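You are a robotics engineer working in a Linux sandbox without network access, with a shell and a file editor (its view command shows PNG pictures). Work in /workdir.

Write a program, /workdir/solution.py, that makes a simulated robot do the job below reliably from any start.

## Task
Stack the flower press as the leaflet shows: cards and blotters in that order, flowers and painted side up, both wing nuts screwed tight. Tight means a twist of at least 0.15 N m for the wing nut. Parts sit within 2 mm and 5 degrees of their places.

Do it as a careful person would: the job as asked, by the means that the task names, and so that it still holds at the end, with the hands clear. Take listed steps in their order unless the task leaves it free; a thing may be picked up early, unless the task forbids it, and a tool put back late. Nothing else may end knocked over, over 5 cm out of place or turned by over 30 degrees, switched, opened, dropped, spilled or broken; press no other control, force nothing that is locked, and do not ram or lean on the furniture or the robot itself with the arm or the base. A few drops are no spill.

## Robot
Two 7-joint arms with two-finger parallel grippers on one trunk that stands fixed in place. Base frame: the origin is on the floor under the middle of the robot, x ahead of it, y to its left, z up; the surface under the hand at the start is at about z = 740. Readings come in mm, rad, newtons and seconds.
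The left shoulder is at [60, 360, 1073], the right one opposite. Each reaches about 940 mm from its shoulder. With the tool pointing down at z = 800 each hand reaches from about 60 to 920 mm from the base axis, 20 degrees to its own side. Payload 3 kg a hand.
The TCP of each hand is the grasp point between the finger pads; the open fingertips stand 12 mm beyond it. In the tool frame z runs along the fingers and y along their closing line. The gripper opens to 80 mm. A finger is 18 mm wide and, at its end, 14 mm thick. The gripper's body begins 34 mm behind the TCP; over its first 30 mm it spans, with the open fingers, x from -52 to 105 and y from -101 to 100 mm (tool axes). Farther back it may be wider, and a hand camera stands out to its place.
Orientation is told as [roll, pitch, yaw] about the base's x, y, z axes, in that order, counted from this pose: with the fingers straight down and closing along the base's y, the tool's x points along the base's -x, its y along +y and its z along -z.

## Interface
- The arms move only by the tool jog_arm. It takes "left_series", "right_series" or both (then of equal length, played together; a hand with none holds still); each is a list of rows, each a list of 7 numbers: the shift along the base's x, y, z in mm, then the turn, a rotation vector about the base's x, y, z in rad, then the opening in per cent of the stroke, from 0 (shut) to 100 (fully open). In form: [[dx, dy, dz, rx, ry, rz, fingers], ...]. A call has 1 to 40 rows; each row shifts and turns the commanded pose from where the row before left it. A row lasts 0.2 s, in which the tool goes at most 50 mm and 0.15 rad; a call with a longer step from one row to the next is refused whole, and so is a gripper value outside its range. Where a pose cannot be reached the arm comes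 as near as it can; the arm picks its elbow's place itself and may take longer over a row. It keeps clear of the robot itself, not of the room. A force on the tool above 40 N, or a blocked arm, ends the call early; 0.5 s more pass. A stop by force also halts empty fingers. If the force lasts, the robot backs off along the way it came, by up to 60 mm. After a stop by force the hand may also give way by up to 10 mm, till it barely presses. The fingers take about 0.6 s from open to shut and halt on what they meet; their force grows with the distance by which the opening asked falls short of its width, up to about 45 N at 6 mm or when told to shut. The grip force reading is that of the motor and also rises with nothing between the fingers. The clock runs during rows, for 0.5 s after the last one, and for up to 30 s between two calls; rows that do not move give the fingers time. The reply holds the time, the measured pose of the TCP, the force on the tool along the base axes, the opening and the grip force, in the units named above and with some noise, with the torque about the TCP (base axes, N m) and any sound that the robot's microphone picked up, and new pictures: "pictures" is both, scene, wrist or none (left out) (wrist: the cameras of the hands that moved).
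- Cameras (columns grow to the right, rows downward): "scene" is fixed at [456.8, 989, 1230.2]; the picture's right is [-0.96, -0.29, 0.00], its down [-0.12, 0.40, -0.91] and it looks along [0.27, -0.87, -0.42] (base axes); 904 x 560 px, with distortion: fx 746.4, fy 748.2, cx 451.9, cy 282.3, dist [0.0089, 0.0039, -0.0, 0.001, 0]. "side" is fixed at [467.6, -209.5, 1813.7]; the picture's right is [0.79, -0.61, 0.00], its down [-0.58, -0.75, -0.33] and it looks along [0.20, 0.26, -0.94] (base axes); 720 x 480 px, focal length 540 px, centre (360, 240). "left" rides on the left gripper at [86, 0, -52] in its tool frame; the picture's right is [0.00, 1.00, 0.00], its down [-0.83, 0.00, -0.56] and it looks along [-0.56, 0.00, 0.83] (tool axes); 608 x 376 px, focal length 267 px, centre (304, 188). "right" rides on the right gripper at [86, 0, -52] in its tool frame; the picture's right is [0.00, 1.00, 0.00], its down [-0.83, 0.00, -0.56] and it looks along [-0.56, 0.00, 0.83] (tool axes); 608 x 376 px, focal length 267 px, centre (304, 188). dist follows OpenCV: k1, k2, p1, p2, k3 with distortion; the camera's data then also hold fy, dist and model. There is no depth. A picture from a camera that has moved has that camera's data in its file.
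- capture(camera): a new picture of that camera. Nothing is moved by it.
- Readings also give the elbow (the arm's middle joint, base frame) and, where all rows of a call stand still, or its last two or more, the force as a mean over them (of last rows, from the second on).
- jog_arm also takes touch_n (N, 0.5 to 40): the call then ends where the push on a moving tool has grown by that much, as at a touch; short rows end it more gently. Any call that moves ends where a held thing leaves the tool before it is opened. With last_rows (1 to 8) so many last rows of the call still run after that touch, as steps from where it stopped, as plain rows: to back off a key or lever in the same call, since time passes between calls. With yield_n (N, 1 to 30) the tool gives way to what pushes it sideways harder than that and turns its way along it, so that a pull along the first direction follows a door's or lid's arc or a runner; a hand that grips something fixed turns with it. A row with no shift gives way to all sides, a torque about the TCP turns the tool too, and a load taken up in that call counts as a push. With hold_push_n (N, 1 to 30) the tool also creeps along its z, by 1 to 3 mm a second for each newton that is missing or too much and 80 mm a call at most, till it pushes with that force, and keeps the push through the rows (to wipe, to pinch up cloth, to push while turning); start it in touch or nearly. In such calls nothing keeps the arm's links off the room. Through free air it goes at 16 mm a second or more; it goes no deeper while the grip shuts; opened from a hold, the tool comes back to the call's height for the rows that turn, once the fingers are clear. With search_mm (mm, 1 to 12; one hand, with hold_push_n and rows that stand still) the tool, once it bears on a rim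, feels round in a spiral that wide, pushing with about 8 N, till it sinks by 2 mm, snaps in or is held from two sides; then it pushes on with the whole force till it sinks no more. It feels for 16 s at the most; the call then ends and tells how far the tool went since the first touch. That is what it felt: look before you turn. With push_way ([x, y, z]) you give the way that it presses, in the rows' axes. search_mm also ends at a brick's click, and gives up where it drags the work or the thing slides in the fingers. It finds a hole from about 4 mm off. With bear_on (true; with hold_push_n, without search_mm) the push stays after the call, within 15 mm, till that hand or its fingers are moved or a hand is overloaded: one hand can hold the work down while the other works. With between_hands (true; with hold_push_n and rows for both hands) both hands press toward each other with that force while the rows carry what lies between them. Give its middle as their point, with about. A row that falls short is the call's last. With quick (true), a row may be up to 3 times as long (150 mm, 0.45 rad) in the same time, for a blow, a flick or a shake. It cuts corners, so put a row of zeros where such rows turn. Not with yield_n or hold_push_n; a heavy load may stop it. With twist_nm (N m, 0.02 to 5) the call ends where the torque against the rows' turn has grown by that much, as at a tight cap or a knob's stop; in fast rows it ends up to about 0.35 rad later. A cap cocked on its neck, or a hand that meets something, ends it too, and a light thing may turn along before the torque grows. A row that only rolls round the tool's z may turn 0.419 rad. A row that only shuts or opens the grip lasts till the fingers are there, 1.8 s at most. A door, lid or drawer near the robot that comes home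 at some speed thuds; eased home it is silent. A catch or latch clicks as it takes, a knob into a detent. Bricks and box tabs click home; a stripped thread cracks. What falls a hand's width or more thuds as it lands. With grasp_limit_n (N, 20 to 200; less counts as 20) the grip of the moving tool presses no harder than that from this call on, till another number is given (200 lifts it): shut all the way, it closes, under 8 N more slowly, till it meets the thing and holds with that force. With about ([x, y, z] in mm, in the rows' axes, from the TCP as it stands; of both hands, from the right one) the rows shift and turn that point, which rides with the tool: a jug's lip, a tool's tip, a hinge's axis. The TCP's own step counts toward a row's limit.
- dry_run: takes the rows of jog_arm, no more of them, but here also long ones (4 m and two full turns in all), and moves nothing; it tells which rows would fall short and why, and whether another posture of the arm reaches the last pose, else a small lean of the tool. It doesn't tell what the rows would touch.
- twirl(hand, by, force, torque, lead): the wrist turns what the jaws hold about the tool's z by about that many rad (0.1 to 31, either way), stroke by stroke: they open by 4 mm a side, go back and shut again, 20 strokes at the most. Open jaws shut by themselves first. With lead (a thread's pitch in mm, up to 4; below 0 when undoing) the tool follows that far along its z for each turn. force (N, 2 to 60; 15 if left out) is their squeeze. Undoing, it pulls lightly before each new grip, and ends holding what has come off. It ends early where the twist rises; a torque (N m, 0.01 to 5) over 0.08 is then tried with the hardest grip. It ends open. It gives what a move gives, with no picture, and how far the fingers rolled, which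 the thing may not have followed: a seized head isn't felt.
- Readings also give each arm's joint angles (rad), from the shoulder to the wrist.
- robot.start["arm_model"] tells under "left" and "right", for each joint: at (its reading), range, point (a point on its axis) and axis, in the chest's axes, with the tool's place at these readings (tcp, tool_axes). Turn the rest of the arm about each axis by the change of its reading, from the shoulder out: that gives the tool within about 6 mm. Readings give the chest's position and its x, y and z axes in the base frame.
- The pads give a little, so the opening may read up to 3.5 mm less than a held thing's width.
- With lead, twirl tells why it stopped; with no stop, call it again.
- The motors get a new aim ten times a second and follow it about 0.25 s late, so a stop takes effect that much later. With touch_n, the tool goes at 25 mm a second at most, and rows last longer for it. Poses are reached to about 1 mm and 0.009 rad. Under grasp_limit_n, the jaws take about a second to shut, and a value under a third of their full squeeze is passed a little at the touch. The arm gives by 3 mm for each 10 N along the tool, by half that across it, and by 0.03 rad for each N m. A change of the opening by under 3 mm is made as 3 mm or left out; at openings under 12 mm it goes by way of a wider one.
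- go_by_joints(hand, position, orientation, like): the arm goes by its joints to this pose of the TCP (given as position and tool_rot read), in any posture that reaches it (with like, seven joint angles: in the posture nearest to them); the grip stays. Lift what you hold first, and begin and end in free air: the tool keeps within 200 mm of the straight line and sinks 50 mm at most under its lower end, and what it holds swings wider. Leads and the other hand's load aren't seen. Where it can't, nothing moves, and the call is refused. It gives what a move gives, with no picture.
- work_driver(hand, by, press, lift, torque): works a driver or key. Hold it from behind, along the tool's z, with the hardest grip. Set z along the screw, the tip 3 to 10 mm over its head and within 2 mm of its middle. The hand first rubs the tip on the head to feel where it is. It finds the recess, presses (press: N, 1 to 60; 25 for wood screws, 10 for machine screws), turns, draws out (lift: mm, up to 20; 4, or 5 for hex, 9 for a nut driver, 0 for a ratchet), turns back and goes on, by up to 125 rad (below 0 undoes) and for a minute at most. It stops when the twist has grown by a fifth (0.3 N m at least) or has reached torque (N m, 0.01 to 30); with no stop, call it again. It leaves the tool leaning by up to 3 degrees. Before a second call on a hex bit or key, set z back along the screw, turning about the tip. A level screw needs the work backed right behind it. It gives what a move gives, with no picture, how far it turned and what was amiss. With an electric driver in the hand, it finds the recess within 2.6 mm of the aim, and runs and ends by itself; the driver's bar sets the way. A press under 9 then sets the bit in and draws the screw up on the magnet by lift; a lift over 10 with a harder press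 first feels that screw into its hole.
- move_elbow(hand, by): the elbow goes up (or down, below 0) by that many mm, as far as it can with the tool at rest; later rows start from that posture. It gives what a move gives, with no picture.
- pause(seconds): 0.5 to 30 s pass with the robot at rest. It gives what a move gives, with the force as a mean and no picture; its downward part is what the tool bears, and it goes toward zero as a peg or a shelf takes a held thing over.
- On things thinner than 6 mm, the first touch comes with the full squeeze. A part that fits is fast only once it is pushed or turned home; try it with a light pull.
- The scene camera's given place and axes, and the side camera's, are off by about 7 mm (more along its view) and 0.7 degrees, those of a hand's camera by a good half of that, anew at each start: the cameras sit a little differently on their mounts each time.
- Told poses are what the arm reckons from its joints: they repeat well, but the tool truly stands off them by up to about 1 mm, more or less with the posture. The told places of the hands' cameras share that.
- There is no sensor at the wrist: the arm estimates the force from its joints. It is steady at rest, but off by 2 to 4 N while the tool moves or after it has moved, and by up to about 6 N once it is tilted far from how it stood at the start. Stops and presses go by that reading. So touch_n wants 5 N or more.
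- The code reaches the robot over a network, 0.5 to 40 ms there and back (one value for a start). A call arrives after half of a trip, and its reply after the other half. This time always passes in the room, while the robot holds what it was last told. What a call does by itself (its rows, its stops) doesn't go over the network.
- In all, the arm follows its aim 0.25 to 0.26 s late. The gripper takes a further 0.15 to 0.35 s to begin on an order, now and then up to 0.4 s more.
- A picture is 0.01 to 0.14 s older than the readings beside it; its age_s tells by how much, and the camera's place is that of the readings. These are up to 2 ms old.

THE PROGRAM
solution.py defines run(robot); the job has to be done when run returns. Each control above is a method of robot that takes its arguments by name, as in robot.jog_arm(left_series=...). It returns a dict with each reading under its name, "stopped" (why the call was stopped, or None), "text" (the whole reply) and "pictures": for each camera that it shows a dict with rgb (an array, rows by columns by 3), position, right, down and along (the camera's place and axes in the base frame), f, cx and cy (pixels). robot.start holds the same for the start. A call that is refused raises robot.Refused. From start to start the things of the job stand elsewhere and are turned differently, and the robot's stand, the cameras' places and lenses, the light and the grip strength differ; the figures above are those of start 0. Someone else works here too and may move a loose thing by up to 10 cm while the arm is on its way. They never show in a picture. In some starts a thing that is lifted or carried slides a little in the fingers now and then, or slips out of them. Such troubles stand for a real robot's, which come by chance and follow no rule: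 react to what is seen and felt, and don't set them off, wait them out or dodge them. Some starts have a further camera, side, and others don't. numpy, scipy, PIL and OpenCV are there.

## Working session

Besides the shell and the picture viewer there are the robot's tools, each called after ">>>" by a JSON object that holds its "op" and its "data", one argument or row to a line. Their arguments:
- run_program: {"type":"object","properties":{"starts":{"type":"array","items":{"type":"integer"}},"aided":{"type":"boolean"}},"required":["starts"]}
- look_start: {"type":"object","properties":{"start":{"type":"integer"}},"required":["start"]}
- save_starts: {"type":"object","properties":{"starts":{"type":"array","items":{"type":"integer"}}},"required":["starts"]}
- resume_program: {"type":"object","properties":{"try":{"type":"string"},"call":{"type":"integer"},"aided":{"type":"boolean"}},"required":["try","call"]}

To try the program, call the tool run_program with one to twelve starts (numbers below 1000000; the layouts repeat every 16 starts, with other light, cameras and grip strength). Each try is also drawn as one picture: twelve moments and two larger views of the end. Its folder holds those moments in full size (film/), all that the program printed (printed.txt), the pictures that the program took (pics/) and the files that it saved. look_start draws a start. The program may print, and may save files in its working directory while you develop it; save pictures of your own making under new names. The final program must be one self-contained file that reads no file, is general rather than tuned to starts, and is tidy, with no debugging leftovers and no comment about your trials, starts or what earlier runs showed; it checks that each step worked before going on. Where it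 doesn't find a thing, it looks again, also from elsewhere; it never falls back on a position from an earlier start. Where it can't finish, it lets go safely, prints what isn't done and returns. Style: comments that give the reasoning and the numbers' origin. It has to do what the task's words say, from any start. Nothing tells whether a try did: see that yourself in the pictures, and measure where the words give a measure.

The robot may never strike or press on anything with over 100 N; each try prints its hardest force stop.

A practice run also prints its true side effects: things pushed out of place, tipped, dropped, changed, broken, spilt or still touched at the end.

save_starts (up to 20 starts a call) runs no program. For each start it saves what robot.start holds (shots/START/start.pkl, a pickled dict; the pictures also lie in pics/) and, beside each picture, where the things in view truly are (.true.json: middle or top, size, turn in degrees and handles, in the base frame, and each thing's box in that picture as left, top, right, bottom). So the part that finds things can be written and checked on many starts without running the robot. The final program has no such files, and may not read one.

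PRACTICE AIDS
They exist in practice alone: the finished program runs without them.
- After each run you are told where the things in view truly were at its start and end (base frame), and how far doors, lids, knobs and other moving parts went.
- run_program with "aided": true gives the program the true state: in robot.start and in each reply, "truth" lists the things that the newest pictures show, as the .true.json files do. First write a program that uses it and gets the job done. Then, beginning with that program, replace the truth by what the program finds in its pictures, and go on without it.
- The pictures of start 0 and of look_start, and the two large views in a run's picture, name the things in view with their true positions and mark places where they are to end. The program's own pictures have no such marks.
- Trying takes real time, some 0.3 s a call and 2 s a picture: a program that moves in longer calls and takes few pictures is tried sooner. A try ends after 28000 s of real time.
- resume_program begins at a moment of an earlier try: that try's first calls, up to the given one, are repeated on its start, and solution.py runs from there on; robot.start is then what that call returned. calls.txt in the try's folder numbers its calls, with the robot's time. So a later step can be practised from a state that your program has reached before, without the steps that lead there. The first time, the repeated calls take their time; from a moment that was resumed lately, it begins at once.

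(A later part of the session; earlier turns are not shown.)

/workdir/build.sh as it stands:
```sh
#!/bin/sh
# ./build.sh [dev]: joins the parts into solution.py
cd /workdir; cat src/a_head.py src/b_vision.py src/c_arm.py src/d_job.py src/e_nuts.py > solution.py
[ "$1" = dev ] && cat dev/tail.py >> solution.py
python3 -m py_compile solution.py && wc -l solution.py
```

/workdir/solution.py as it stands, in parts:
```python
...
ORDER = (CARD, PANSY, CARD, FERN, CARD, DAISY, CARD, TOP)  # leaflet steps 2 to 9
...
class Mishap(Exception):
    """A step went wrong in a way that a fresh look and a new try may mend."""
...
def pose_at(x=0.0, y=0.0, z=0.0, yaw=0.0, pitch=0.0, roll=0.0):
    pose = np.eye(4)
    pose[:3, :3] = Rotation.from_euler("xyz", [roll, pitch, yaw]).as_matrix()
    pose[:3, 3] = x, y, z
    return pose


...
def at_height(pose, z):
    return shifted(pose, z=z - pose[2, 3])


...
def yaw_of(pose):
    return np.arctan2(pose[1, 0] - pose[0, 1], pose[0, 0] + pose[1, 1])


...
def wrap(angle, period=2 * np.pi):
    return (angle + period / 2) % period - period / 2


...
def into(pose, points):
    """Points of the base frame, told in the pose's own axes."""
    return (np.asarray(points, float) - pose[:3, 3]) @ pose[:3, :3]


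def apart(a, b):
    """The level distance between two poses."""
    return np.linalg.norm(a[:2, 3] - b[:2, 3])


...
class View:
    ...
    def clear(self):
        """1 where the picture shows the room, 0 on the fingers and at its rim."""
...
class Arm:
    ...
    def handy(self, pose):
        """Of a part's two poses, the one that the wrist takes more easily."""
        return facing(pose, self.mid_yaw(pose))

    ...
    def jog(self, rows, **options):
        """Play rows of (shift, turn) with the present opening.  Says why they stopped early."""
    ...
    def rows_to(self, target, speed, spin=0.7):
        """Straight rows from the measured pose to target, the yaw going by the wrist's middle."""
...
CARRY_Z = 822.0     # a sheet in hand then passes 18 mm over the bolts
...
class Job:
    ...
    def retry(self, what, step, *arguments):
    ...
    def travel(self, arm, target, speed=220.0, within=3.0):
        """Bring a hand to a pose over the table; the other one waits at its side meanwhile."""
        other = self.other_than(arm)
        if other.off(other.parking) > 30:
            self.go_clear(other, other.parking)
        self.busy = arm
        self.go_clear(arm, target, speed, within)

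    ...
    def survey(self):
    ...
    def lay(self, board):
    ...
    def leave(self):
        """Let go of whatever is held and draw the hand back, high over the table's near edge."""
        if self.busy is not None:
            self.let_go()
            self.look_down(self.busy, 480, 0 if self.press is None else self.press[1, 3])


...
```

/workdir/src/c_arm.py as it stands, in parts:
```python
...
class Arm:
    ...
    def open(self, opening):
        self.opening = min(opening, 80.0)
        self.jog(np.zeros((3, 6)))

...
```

>>> {"op": "run_program", "data": {
  "starts": [399789,515491,819140,658641,38505,245024,131991,98702,607039,439414,652043,290882]
}}

```text
start 399789: the program ran to its end; ended at 908 s after 551 calls; force stops 0; side effects: none; picture: runs/059_start399789/film.png
truly, at the start (base frame, mm): press base middle [547.0, 71.0, 768.0], turned -128.0 degrees; press card middle [508.0, 316.0, 756.0], turned -102.0 degrees; pansy blotter middle [796.0, -224.0, 755.0], turned -97.0 degrees; press card middle [592.0, 300.0, 756.0], turned -101.0 degrees; fern blotter middle [625.0, -200.0, 755.0], turned -97.0 degrees; press card middle [677.0, 285.0, 756.0], turned -100.0 degrees; daisy blotter middle [710.0, -212.0, 755.0], turned -99.0 degrees; press card middle [762.0, 270.0, 756.0], turned -99.0 degrees; top board middle [881.0, -237.0, 759.0], turned -98.0 degrees; wing nut middle [693.0, 13.0, 750.0], turned -117.0 degrees; wing nut middle [729.0, -68.0, 750.0], turned 101.0 degrees; drying rest middle [753.0, -218.0, 747.0], turned -98.0 degrees
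truly, at the end (base frame, mm): press base middle [550.0, 68.0, 768.0], turned -130.0 degrees; press card middle [549.0, 68.0, 754.0], turned -130.0 degrees; pansy blotter middle [549.0, 68.0, 757.0], turned -130.0 degrees; press card middle [550.0, 69.0, 761.0], turned -129.0 degrees; fern blotter middle [549.0, 69.0, 764.0], turned -130.0 degrees; press card middle [551.0, 68.0, 768.0], turned -130.0 degrees; daisy blotter middle [550.0, 68.0, 771.0], turned -130.0 degrees; press card middle [550.0, 68.0, 775.0], turned -130.0 degrees; top board middle [549.0, 69.0, 782.0], turned -130.0 degrees; wing nut middle [602.0, 132.0, 797.0], turned 15.0 degrees; wing nut middle [498.0, 5.0, 797.0], turned 80.0 degrees; drying rest middle [635.0, 293.0, 747.0], turned -100.0 degrees
The press is stacked and both wing nuts are tight.

start 515491: the program ran to its end; ended at 978 s after 587 calls; force stops 0; side effects: none; picture: runs/059_start515491/film.png
truly, at the start (base frame, mm): press base middle [686.0, 161.0, 768.0], turned 11.0 degrees; press card middle [548.0, 383.0, 756.0], turned -80.0 degrees; pansy blotter middle [725.0, -197.0, 755.0], turned -83.0 degrees; press card middle [632.0, 400.0, 756.0], turned -79.0 degrees; fern blotter middle [554.0, -214.0, 755.0], turned -84.0 degrees; press card middle [717.0, 417.0, 756.0], turned -78.0 degrees; daisy blotter middle [640.0, -206.0, 755.0], turned -86.0 degrees; press card middle [801.0, 433.0, 756.0], turned -77.0 degrees; top board middle [811.0, -189.0, 759.0], turned -85.0 degrees; wing nut middle [692.0, 40.0, 750.0], turned 98.0 degrees; wing nut middle [529.0, 159.0, 750.0], turned -83.0 degrees; drying rest middle [682.0, -202.0, 747.0], turned -85.0 degrees; drying rest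 middle [674.0, 408.0, 747.0], turned -79.0 degrees; leaflet middle [1037.0, 73.0, 873.0], turned -96.0 degrees
truly, at the end (base frame, mm): press base middle [646.0, 128.0, 768.0], turned 8.0 degrees; press card middle [645.0, 127.0, 754.0], turned 7.0 degrees; pansy blotter middle [646.0, 128.0, 757.0], turned -172.0 degrees; press card middle [645.0, 128.0, 761.0], turned 8.0 degrees; fern blotter middle [645.0, 127.0, 764.0], turned -172.0 degrees; press card middle [646.0, 127.0, 768.0], turned 8.0 degrees; daisy blotter middle [645.0, 128.0, 771.0], turned -172.0 degrees; press card middle [646.0, 129.0, 775.0], turned 8.0 degrees; top board middle [645.0, 128.0, 782.0], turned -172.0 degrees; wing nut middle [727.0, 139.0, 797.0], turned -151.0 degrees; wing nut middle [564.0, 117.0, 797.0], turned 19.0 degrees; drying rest middle [682.0, -202.0, 747.0], turned -85.0 degrees; drying rest middle [674.0, 408.0, 747.0], turned -79.0 degrees
Trying again to lay the daisy blotter: it slipped out of the fingers.
Trying again to lay the card: it hangs askew in the fingers.
The press is stacked and both wing nuts are tight.

start 819140: the program ran to its end; ended at 940 s after 564 calls; force stops 0; side effects: none; picture: runs/059_start819140/film.png
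truly, at the start (base frame, mm): press base middle [703.0, 132.0, 768.0], turned -69.0 degrees; press card middle [633.0, 431.0, 756.0], turned -102.0 degrees; pansy blotter middle [812.0, -190.0, 755.0], turned -99.0 degrees; press card middle [717.0, 414.0, 756.0], turned -101.0 degrees; fern blotter middle [643.0, -158.0, 755.0], turned -100.0 degrees; press card middle [802.0, 398.0, 756.0], turned -100.0 degrees; daisy blotter middle [727.0, -174.0, 755.0], turned -102.0 degrees; press card middle [886.0, 382.0, 756.0], turned -99.0 degrees; top board middle [896.0, -206.0, 759.0], turned -101.0 degrees; wing nut middle [573.0, 117.0, 750.0], turned -22.0 degrees; wing nut middle [662.0, -10.0, 750.0], turned 54.0 degrees; drying rest middle [760.0, 406.0, 747.0], turned -101.0 degrees; drying rest middle [770.0, -182.0, 747.0], turned -101.0 degrees
truly, at the end (base frame, mm): press base middle [646.0, 121.0, 768.0], turned -60.0 degrees; press card middle [646.0, 120.0, 754.0], turned -59.0 degrees; pansy blotter middle [647.0, 121.0, 757.0], turned -59.0 degrees; press card middle [646.0, 121.0, 761.0], turned -59.0 degrees; fern blotter middle [645.0, 121.0, 764.0], turned -60.0 degrees; press card middle [646.0, 120.0, 768.0], turned -60.0 degrees; daisy blotter middle [646.0, 121.0, 771.0], turned -60.0 degrees; press card middle [645.0, 121.0, 775.0], turned -59.0 degrees; top board middle [645.0, 121.0, 782.0], turned -60.0 degrees; wing nut middle [604.0, 192.0, 797.0], turned 32.0 degrees; wing nut middle [687.0, 50.0, 797.0], turned 88.0 degrees; drying rest middle [760.0, 406.0, 747.0], turned -101.0 degrees
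The press is stacked and both wing nuts are tight.

start 658641: the program ran to its end; ended at 869 s after 521 calls; force stops 0; side effects: none; picture: runs/059_start658641/film.png
truly, at the start (base frame, mm): press base middle [572.0, 37.0, 768.0], turned 58.0 degrees; press card middle [511.0, 277.0, 756.0], turned -97.0 degrees; pansy blotter middle [659.0, -284.0, 755.0], turned -91.0 degrees; press card middle [597.0, 269.0, 756.0], turned -96.0 degrees; fern blotter middle [487.0, -276.0, 755.0], turned -92.0 degrees; press card middle [682.0, 261.0, 756.0], turned -95.0 degrees; daisy blotter middle [573.0, -280.0, 755.0], turned -94.0 degrees; press card middle [768.0, 252.0, 756.0], turned -94.0 degrees; top board middle [745.0, -288.0, 759.0], turned -93.0 degrees; wing nut middle [659.0, -126.0, 750.0], turned 10.0 degrees; wing nut middle [734.0, -1.0, 750.0], turned -102.0 degrees; drying rest middle [616.0, -282.0, 747.0], turned -93.0 degrees; drying rest middle [639.0, 265.0, 747.0], turned -96.0 degrees
truly, at the end (base frame, mm): press base middle [584.0, 29.0, 768.0], turned 49.0 degrees; press card middle [584.0, 29.0, 754.0], turned -132.0 degrees; pansy blotter middle [584.0, 29.0, 757.0], turned -131.0 degrees; press card middle [584.0, 30.0, 761.0], turned -131.0 degrees; fern blotter middle [585.0, 29.0, 764.0], turned -131.0 degrees; press card middle [585.0, 30.0, 768.0], turned -131.0 degrees; daisy blotter middle [584.0, 30.0, 771.0], turned -131.0 degrees; press card middle [585.0, 30.0, 775.0], turned -131.0 degrees; top board middle [584.0, 29.0, 782.0], turned -131.0 degrees; wing nut middle [530.0, -32.0, 797.0], turned 62.0 degrees; wing nut middle [638.0, 91.0, 797.0], turned 14.0 degrees; drying rest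 middle [639.0, 265.0, 747.0], turned -96.0 degrees; drying rest middle [616.0, -282.0, 747.0], turned -93.0 degrees
The press is stacked and both wing nuts are tight.

start 38505: the program ran to its end; ended at 974 s after 584 calls; force stops 0; side effects: none; picture: runs/059_start38505/film.png
truly, at the start (base frame, mm): press base middle [644.0, 153.0, 768.0], turned 20.0 degrees; press card middle [529.0, 371.0, 756.0], turned -96.0 degrees; pansy blotter middle [699.0, -153.0, 755.0], turned -86.0 degrees; press card middle [615.0, 365.0, 756.0], turned -95.0 degrees; fern blotter middle [527.0, -160.0, 755.0], turned -86.0 degrees; press card middle [700.0, 358.0, 756.0], turned -94.0 degrees; daisy blotter middle [613.0, -156.0, 755.0], turned -88.0 degrees; press card middle [786.0, 352.0, 756.0], turned -93.0 degrees; top board middle [785.0, -149.0, 759.0], turned -87.0 degrees; wing nut middle [791.0, 120.0, 750.0], turned 180.0 degrees; wing nut middle [654.0, -18.0, 750.0], turned -128.0 degrees; drying rest middle [656.0, -155.0, 747.0], turned -87.0 degrees; drying rest middle [657.0, 362.0, 747.0], turned -94.0 degrees
truly, at the end (base frame, mm): press base middle [627.0, 200.0, 768.0], turned -15.0 degrees; press card middle [627.0, 199.0, 754.0], turned -15.0 degrees; pansy blotter middle [627.0, 199.0, 757.0], turned 165.0 degrees; press card middle [627.0, 200.0, 761.0], turned -15.0 degrees; fern blotter middle [627.0, 199.0, 764.0], turned 165.0 degrees; press card middle [626.0, 200.0, 768.0], turned -15.0 degrees; daisy blotter middle [627.0, 200.0, 771.0], turned 165.0 degrees; press card middle [627.0, 200.0, 775.0], turned -15.0 degrees; top board middle [627.0, 199.0, 782.0], turned 165.0 degrees; wing nut middle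 [706.0, 178.0, 797.0], turned 165.0 degrees; wing nut middle [547.0, 221.0, 797.0], turned -74.0 degrees; drying rest middle [657.0, 362.0, 747.0], turned -94.0 degrees
Trying again to bring the base within reach: it slipped out of the fingers.
Trying again to lay the card: it hangs askew in the fingers.
The press is stacked and both wing nuts are tight.

start 245024: the program ran to its end; ended at 917 s after 567 calls; force stops 0; side effects: none; picture: runs/059_start245024/film.png
truly, at the start (base frame, mm): press base middle [632.0, 134.0, 768.0], turned -67.0 degrees; press card middle [595.0, 379.0, 756.0], turned -79.0 degrees; pansy blotter middle [713.0, -140.0, 755.0], turned -84.0 degrees; press card middle [679.0, 398.0, 756.0], turned -78.0 degrees; fern blotter middle [541.0, -152.0, 755.0], turned -85.0 degrees; press card middle [763.0, 416.0, 756.0], turned -77.0 degrees; daisy blotter middle [627.0, -146.0, 755.0], turned -87.0 degrees; press card middle [847.0, 435.0, 756.0], turned -76.0 degrees; top board middle [799.0, -134.0, 759.0], turned -86.0 degrees; wing nut middle [737.0, 39.0, 750.0], turned 9.0 degrees; wing nut middle [788.0, 105.0, 750.0], turned -30.0 degrees; drying rest middle [670.0, -143.0, 747.0], turned -86.0 degrees; drying rest middle [721.0, 407.0, 747.0], turned -77.0 degrees
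truly, at the end (base frame, mm): press base middle [623.0, 130.0, 768.0], turned -71.0 degrees; press card middle [623.0, 130.0, 754.0], turned -70.0 degrees; pansy blotter middle [623.0, 130.0, 757.0], turned -70.0 degrees; press card middle [623.0, 129.0, 761.0], turned -71.0 degrees; fern blotter middle [623.0, 129.0, 764.0], turned -70.0 degrees; press card middle [623.0, 130.0, 768.0], turned -70.0 degrees; daisy blotter middle [623.0, 131.0, 771.0], turned -71.0 degrees; press card middle [623.0, 130.0, 775.0], turned -70.0 degrees; top board middle [622.0, 130.0, 782.0], turned -70.0 degrees; wing nut middle [650.0, 52.0, 797.0], turned -161.0 degrees; wing nut middle [596.0, 207.0, 797.0], turned 25.0 degrees; drying rest middle [670.0, -143.0, 747.0], turned -86.0 degrees
Trying again to screw a wing nut on: the nut is not where it was.
The press is stacked and both wing nuts are tight.

start 131991: the program ran to its end; ended at 909 s after 562 calls; force stops 0; side effects: none; picture: runs/059_start131991/film.png
truly, at the start (base frame, mm): press base middle [608.0, 223.0, 768.0], turned 6.0 degrees; press card middle [504.0, 424.0, 756.0], turned -90.0 degrees; pansy blotter middle [680.0, -115.0, 755.0], turned -84.0 degrees; press card middle [590.0, 426.0, 756.0], turned -89.0 degrees; fern blotter middle [509.0, -129.0, 755.0], turned -84.0 degrees; press card middle [676.0, 428.0, 756.0], turned -88.0 degrees; daisy blotter middle [594.0, -122.0, 755.0], turned -86.0 degrees; press card middle [762.0, 430.0, 756.0], turned -87.0 degrees; top board middle [766.0, -107.0, 759.0], turned -85.0 degrees; wing nut middle [728.0, 72.0, 750.0], turned -61.0 degrees; wing nut middle [763.0, 183.0, 750.0], turned 42.0 degrees; drying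 rest middle [637.0, -118.0, 747.0], turned -85.0 degrees; drying rest middle [633.0, 427.0, 747.0], turned -89.0 degrees
truly, at the end (base frame, mm): press base middle [579.0, 195.0, 768.0], turned 11.0 degrees; press card middle [579.0, 195.0, 754.0], turned 11.0 degrees; pansy blotter middle [580.0, 194.0, 757.0], turned -169.0 degrees; press card middle [579.0, 195.0, 761.0], turned 11.0 degrees; fern blotter middle [580.0, 195.0, 764.0], turned -169.0 degrees; press card middle [579.0, 195.0, 768.0], turned 11.0 degrees; daisy blotter middle [579.0, 195.0, 771.0], turned -169.0 degrees; press card middle [579.0, 194.0, 775.0], turned 11.0 degrees; top board middle [579.0, 194.0, 782.0], turned -169.0 degrees; wing nut middle [499.0, 179.0, 797.0], turned 30.0 degrees; wing nut middle [660.0, 210.0, 797.0], turned -137.0 degrees; drying rest middle [633.0, 427.0, 747.0], turned -89.0 degrees; drying rest middle [637.0, -118.0, 747.0], turned -85.0 degrees
The press is stacked and both wing nuts are tight.

start 98702: the program ran to its end; ended at 878 s after 544 calls; force stops 0; side effects: none; picture: runs/059_start98702/film.png
truly, at the start (base frame, mm): press base middle [562.0, 165.0, 768.0], turned -179.0 degrees; press card middle [507.0, 319.0, 756.0], turned -93.0 degrees; pansy blotter middle [673.0, -226.0, 755.0], turned -103.0 degrees; press card middle [593.0, 318.0, 756.0], turned -92.0 degrees; fern blotter middle [507.0, -183.0, 755.0], turned -103.0 degrees; press card middle [679.0, 316.0, 756.0], turned -91.0 degrees; daisy blotter middle [590.0, -205.0, 755.0], turned -105.0 degrees; press card middle [765.0, 314.0, 756.0], turned -90.0 degrees; top board middle [756.0, -247.0, 759.0], turned -104.0 degrees; wing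 nut middle [548.0, -16.0, 750.0], turned -92.0 degrees; wing nut middle [778.0, 97.0, 750.0], turned -70.0 degrees; drying rest middle [631.0, -215.0, 747.0], turned -104.0 degrees; drying rest middle [636.0, 317.0, 747.0], turned -91.0 degrees
truly, at the end (base frame, mm): press base middle [564.0, 168.0, 768.0], turned 180.0 degrees; press card middle [564.0, 168.0, 754.0], turned -1.0 degrees; pansy blotter middle [564.0, 168.0, 757.0], turned 0.0 degrees; press card middle [564.0, 168.0, 761.0], turned 0.0 degrees; fern blotter middle [564.0, 169.0, 764.0], turned -1.0 degrees; press card middle [564.0, 169.0, 768.0], turned -1.0 degrees; daisy blotter middle [564.0, 168.0, 771.0], turned -1.0 degrees; press card middle [565.0, 168.0, 775.0], turned -1.0 degrees; top board middle [565.0, 169.0, 782.0], turned -1.0 degrees; wing nut middle [482.0, 169.0, 797.0], turned -75.0 degrees; wing nut middle [646.0, 167.0, 797.0], turned 27.0 degrees; drying rest middle [636.0, 317.0, 747.0], turned -91.0 degrees
The press is stacked and both wing nuts are tight.

start 607039: the program ran to its end; ended at 1003 s after 590 calls; force stops 0; side effects: none; picture: runs/059_start607039/film.png
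truly, at the start (base frame, mm): press base middle [749.0, -27.0, 768.0], turned -2.0 degrees; press card middle [507.0, 255.0, 756.0], turned -92.0 degrees; pansy blotter middle [722.0, -259.0, 755.0], turned -80.0 degrees; press card middle [593.0, 254.0, 756.0], turned -91.0 degrees; fern blotter middle [552.0, -286.0, 755.0], turned -80.0 degrees; press card middle [679.0, 252.0, 756.0], turned -90.0 degrees; daisy blotter middle [637.0, -272.0, 755.0], turned -82.0 degrees; press card middle [765.0, 251.0, 756.0], turned -89.0 degrees; top board middle [807.0, -246.0, 759.0], turned -81.0 degrees; wing nut middle [837.0, 126.0, 750.0], turned 58.0 degrees; wing nut middle [581.0, 22.0, 750.0], turned 34.0 degrees; drying rest middle [636.0, 253.0, 747.0], turned -91.0 degrees; drying rest middle [680.0, -266.0, 747.0], turned -81.0 degrees; leaflet middle [985.0, 26.0, 873.0], turned -87.0 degrees
truly, at the end (base frame, mm): press base middle [669.0, -67.0, 768.0], turned 2.0 degrees; press card middle [670.0, -66.0, 754.0], turned 2.0 degrees; pansy blotter middle [669.0, -67.0, 757.0], turned -178.0 degrees; press card middle [670.0, -67.0, 761.0], turned 2.0 degrees; fern blotter middle [670.0, -67.0, 764.0], turned -178.0 degrees; press card middle [670.0, -67.0, 768.0], turned 2.0 degrees; daisy blotter middle [670.0, -66.0, 771.0], turned -178.0 degrees; press card middle [670.0, -67.0, 775.0], turned 2.0 degrees; top board middle [670.0, -67.0, 782.0], turned -178.0 degrees; wing nut middle [751.0, -64.0, 797.0], turned 78.0 degrees; wing nut middle [587.0, -69.0, 797.0], turned -165.0 degrees; drying rest middle [636.0, 253.0, 747.0], turned -91.0 degrees; drying rest middle [680.0, -266.0, 747.0], turned -81.0 degrees
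Trying again to lay the top board: it slipped out of the fingers.
The press is stacked and both wing nuts are tight.

start 439414: the program ran to its end; ended at 853 s after 510 calls; force stops 0; side effects: none; picture: runs/059_start439414/film.png
truly, at the start (base frame, mm): press base middle [556.0, 189.0, 768.0], turned -78.0 degrees; press card middle [530.0, 418.0, 756.0], turned -81.0 degrees; pansy blotter middle [766.0, -108.0, 755.0], turned -90.0 degrees; press card middle [615.0, 433.0, 756.0], turned -80.0 degrees; fern blotter middle [594.0, -103.0, 755.0], turned -91.0 degrees; press card middle [699.0, 449.0, 756.0], turned -79.0 degrees; daisy blotter middle [680.0, -106.0, 755.0], turned -93.0 degrees; press card middle [784.0, 465.0, 756.0], turned -78.0 degrees; top board middle [852.0, -111.0, 759.0], turned -92.0 degrees; wing nut middle [702.0, 295.0, 750.0], turned -141.0 degrees; wing nut middle [693.0, 159.0, 750.0], turned -120.0 degrees; drying rest middle [657.0, 441.0, 747.0], turned -79.0 degrees; drying rest middle [723.0, -107.0, 747.0], turned -92.0 degrees
truly, at the end (base frame, mm): press base middle [557.0, 191.0, 768.0], turned -75.0 degrees; press card middle [556.0, 191.0, 754.0], turned -75.0 degrees; pansy blotter middle [556.0, 191.0, 757.0], turned -75.0 degrees; press card middle [556.0, 191.0, 761.0], turned -74.0 degrees; fern blotter middle [556.0, 191.0, 764.0], turned -75.0 degrees; press card middle [557.0, 192.0, 768.0], turned -75.0 degrees; daisy blotter middle [556.0, 191.0, 771.0], turned -75.0 degrees; press card middle [556.0, 192.0, 775.0], turned -75.0 degrees; top board middle [556.0, 191.0, 782.0], turned -75.0 degrees; wing nut middle [535.0, 270.0, 797.0], turned -144.0 degrees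; wing nut middle [578.0, 112.0, 797.0], turned 18.0 degrees; drying rest middle [657.0, 441.0, 747.0], turned -79.0 degrees
The press is stacked and both wing nuts are tight.

start 652043: the program ran to its end; ended at 880 s after 522 calls; force stops 0; side effects: none; picture: runs/059_start652043/film.png
truly, at the start (base frame, mm): press base middle [674.0, -75.0, 768.0], turned -171.0 degrees; press card middle [494.0, 329.0, 756.0], turned -97.0 degrees; pansy blotter middle [669.0, -263.0, 755.0], turned -91.0 degrees; press card middle [580.0, 321.0, 756.0], turned -96.0 degrees; fern blotter middle [497.0, -257.0, 755.0], turned -91.0 degrees; press card middle [666.0, 313.0, 756.0], turned -95.0 degrees; daisy blotter middle [583.0, -260.0, 755.0], turned -93.0 degrees; press card middle [751.0, 305.0, 756.0], turned -94.0 degrees; top board middle [755.0, -267.0, 759.0], turned -92.0 degrees; wing nut middle [614.0, 48.0, 750.0], turned -51.0 degrees; wing nut middle [672.0, 75.0, 750.0], turned -146.0 degrees; drying rest middle [623.0, 317.0, 747.0], turned -95.0 degrees; drying rest middle [626.0, -262.0, 747.0], turned -92.0 degrees; leaflet middle [946.0, 16.0, 873.0], turned -88.0 degrees
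truly, at the end (base frame, mm): press base middle [673.0, -77.0, 768.0], turned -166.0 degrees; press card middle [673.0, -77.0, 754.0], turned 14.0 degrees; pansy blotter middle [673.0, -78.0, 757.0], turned -166.0 degrees; press card middle [673.0, -78.0, 761.0], turned 13.0 degrees; fern blotter middle [673.0, -77.0, 764.0], turned -166.0 degrees; press card middle [673.0, -77.0, 768.0], turned 14.0 degrees; daisy blotter middle [673.0, -77.0, 771.0], turned -166.0 degrees; press card middle [673.0, -77.0, 775.0], turned 14.0 degrees; top board middle [673.0, -77.0, 782.0], turned -166.0 degrees; wing nut middle [594.0, -97.0, 797.0], turned 4.0 degrees; wing nut middle [753.0, -58.0, 797.0], turned -93.0 degrees; drying rest middle [626.0, -262.0, 747.0], turned -92.0 degrees
The press is stacked and both wing nuts are tight.

start 290882: the program ran to its end; ended at 864 s after 529 calls; force stops 0; side effects: none; picture: runs/059_start290882/film.png
truly, at the start (base frame, mm): press base middle [707.0, 98.0, 768.0], turned 11.0 degrees; press card middle [516.0, 374.0, 756.0], turned -85.0 degrees; pansy blotter middle [689.0, -137.0, 755.0], turned -100.0 degrees; press card middle [602.0, 384.0, 756.0], turned -84.0 degrees; fern blotter middle [520.0, -103.0, 755.0], turned -101.0 degrees; press card middle [687.0, 394.0, 756.0], turned -83.0 degrees; daisy blotter middle [605.0, -120.0, 755.0], turned -103.0 degrees; press card middle [773.0, 404.0, 756.0], turned -82.0 degrees; top board middle [773.0, -154.0, 759.0], turned -102.0 degrees; wing nut middle [662.0, 237.0, 750.0], turned 176.0 degrees; wing nut middle [539.0, 154.0, 750.0], turned 93.0 degrees; drying rest middle [647.0, -129.0, 747.0], turned -102.0 degrees; drying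 rest middle [645.0, 389.0, 747.0], turned -83.0 degrees
truly, at the end (base frame, mm): press base middle [676.0, 87.0, 768.0], turned 12.0 degrees; press card middle [675.0, 88.0, 754.0], turned 13.0 degrees; pansy blotter middle [676.0, 88.0, 757.0], turned -167.0 degrees; press card middle [675.0, 87.0, 761.0], turned 13.0 degrees; fern blotter middle [675.0, 87.0, 764.0], turned -167.0 degrees; press card middle [675.0, 88.0, 768.0], turned 13.0 degrees; daisy blotter middle [676.0, 87.0, 771.0], turned -167.0 degrees; press card middle [675.0, 87.0, 775.0], turned 12.0 degrees; top board middle [676.0, 87.0, 782.0], turned -168.0 degrees; wing nut middle [756.0, 105.0, 797.0], turned -152.0 degrees; wing nut middle [596.0, 70.0, 797.0], turned -158.0 degrees; drying rest middle [647.0, -129.0, 747.0], turned -102.0 degrees; drying rest middle [645.0, 389.0, 747.0], turned -83.0 degrees
The press is stacked and both wing nuts are tight.
```

```bash
cd /workdir && ./build.sh && cp solution.py dev/solution_059.py && ls runs/059_start399789 runs/059_start399789/film | head -40; cat summ.py | head -30
```

```text
1901 solution.py
runs/059_start399789:
calls.txt
film
film.png
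pics
printed.txt
solution.py

runs/059_start399789/film:
00_0s.png
01_47s.png
02_81s.png
03_119s.png
04_172s.png
05_238s.png
06_296s.png
07_407s.png
08_560s.png
09_733s.png
10_815s.png
11_908s.png
import json,pickle,glob,sys
for s in range(16):
    d=pickle.load(open(f'shots/{s}/start.pkl','rb'))
    print('==',s,list(d['pictures']),d['left_position'],d['right_position'],d['left_tool_rot'],d['right_tool_rot'],d['chest position'], d['pictures']['scene']['position'])
    th={}
    for f in glob.glob(f'shots/{s}/pics/*.true.json'):
        for t in json.load(open(f))['things']:
            th[(t['name'],tuple(t['centre']))]=t
    for k in sorted(th):
        t=th[k]; print('   ',t['name'],t['centre'],t['size'],t['yaw'],t['tilt'],t['foot_top_z'],{a:b for a,b in t.items() if a not in('name','centre','size','yaw','tilt','foot_top_z','box')} or '')
```

```bash
cd /workdir && cat > dev/ends.py <<'E'
# montage of the last hand-camera views of each try of a run: the sheets as laid
import sys,glob,cv2,numpy as np
rows=[]
for d in sorted(glob.glob('/workdir/runs/%s_*'%sys.argv[1])):
    im=cv2.imread(d+'/film.png'); im=cv2.resize(im[600:,640:],(400,250),interpolation=cv2.INTER_AREA)
    cv2.putText(im,d.split('start')[-1],(4,16),0,0.6,(0,0,255),2); rows.append(im)
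while len(rows)%4: rows.append(np.zeros_like(rows[0]))
cv2.imwrite('/workdir/dev/m.png',np.vstack([np.hstack(rows[i:i+4]) for i in range(0,len(rows),4)]))
E
python3 dev/ends.py 059; ls runs/059_start399789/pics | wc -l; ls runs/059_start399789/pics | tail -4
```

```text
172
479_right.json
479_right.png
604_right.json
604_right.png
```

View /workdir/dev/m.png

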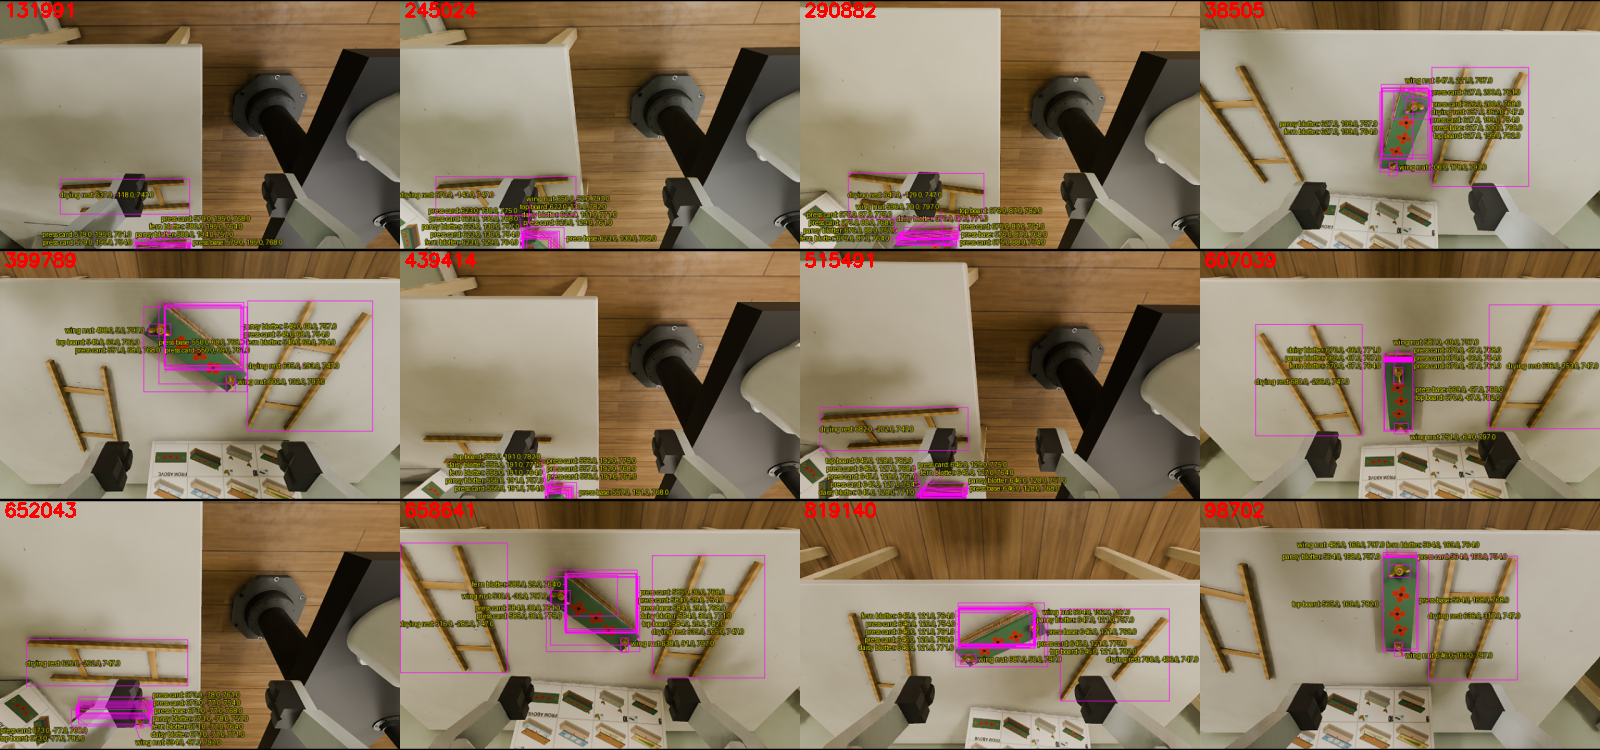

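```bash
cd /workdir && cat > dev/faces.py <<'E'
# for each try: the last close picture of each coloured sheet (it is then on the stack)
import sys,glob,os,json,cv2,numpy as np
rows=[]
def share(im,c):
    h=cv2.cvtColor(im[30:200,250:360],cv2.COLOR_BGR2HSV).astype(int); H,S,V=h[...,0],h[...,1],h[...,2]
    b,g,r=[np.log(im[30:200,250:360,k]+4.) for k in range(3)]
    return {'pink':((r-g>.1)&(g-b<.12)),'blue':(b-r>.08),'green':((g-r>.15)&(g-b>.15)),'yellow':((abs(r-g)<.2)&(g-b>.33)&(V>110))}[c].mean()
for d in sorted(glob.glob('/workdir/runs/%s_*'%sys.argv[1])):
    fs=sorted([f for f in glob.glob(d+'/pics/*.png') if not os.path.basename(f).startswith('000')],key=lambda f:int(os.path.basename(f).split('_')[0]))
    fs=[f for f in fs if json.load(open(f[:-3]+'json'))['position'][2]<905]
    ims=[cv2.imread(f) for f in fs]; row=[]
    for c in ('pink','yellow','blue','green'):
        k=[i for i,im in enumerate(ims) if share(im,c)>.4]
        row.append(cv2.resize(ims[k[-1]][:,204:404],(100,188),interpolation=cv2.INTER_AREA) if k else np.zeros((188,100,3),np.uint8))
    row=np.hstack(row); cv2.putText(row,d.split('start')[-1],(4,16),0,0.6,(0,0,255),2); rows.append(row)
while len(rows)%3: rows.append(np.zeros_like(rows[0]))
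cv2.imwrite('/workdir/dev/m.png',np.vstack([np.hstack(rows[i:i+3]) for i in range(0,len(rows),3)]))
E
python3 dev/faces.py 059
```

```text
(no output)
```

View /workdir/dev/m.png

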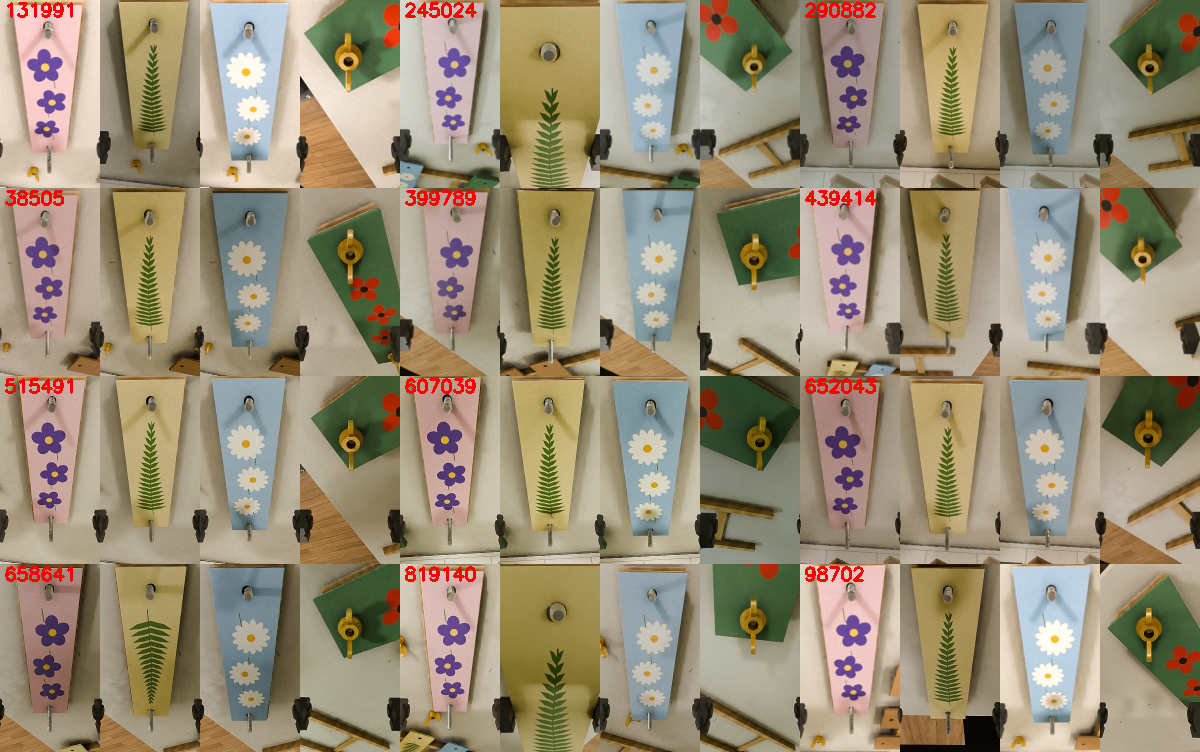

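```bash
cd /workdir && cat > dev/x11.py <<'E'

import random
_done = set()
def _truth():
    _R.capture(camera='scene')
    T = _R.log[-1][2].get('truth') or []
    return T['things'] if isinstance(T, dict) else T
def _near(j, board, T, at):
    T = [t for t in T if board.name in t['name'] and not (t['centre'][2] < j.stack_top and apart(pose_at(*t['centre']), j.press) < 6 and t['tilt'] < 3)]
    return min(T, key=lambda t: np.hypot(*(np.array(t['centre'][:2]) - at[:2, 3])), default=None)
def _say(j, t):
    return t and 'at %s z%.0f yaw %.0f tilt %s' % (into(j.press, t['centre'])[:2].round().tolist(), t['centre'][2], np.degrees(wrap(np.radians(t['yaw']) - yaw_of(j.press), np.pi)), t['tilt'])
_thread = Job.thread
def _t(j, arm, board):
    k = len(j.stack)
    if k in _done or k not in _WHICH: return _thread(j, arm, board)
    _done.add(k)
    f = _rnd.uniform(-1, 1); a, d, yaw = _rnd.uniform(-20, 20), 28 * f * abs(f), _rnd.uniform(-0.08, 0.08)
    over = at_height(arm.handy(j.press) @ pose_at(a, d, yaw=yaw) @ np.linalg.inv(j.held), CARRY_Z)
    share = _SHARE(_rnd)
    if share < 1:
        rows = arm.rows_to(over, 150); rows = rows[:max(1, int(round(share * len(rows))))]; arm.jog(rows)
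    else: j.travel(arm, over, 150)
    arm.open(80); arm.jog(np.zeros((4, 6))); at = arm.pose; n = len(_R.log) - 1
    print('DROP', n, k, board.name[:5], 's%.1f d%.0f' % (share, d), _say(j, _near(j, board, _truth(), at)))
    raise Mishap('slip')
Job.thread = _t
_print = print
def print(*a):
    if not str(a[0]).endswith(': slip.'): _print(*a)
def _run(robot):
    global _rnd
    _rnd = random.Random(str(robot.start['left_position']) + _SEED); _done.clear()
    j = Job(robot); j.survey(); j.retry('base', j.settle_base)
    try:
        for board in ORDER[:max(_WHICH)]: j.lay(board)
    except Trouble as why: print('TROUBLE', why)
    j.leave()
E
./build.sh dev && cat dev/x11.py >> solution.py && echo "_SEED='a'; _WHICH=(1,2,3,4); _SHARE=lambda r: 1" >> solution.py && python3 -m py_compile solution.py
```

```text
1972 solution.py
```

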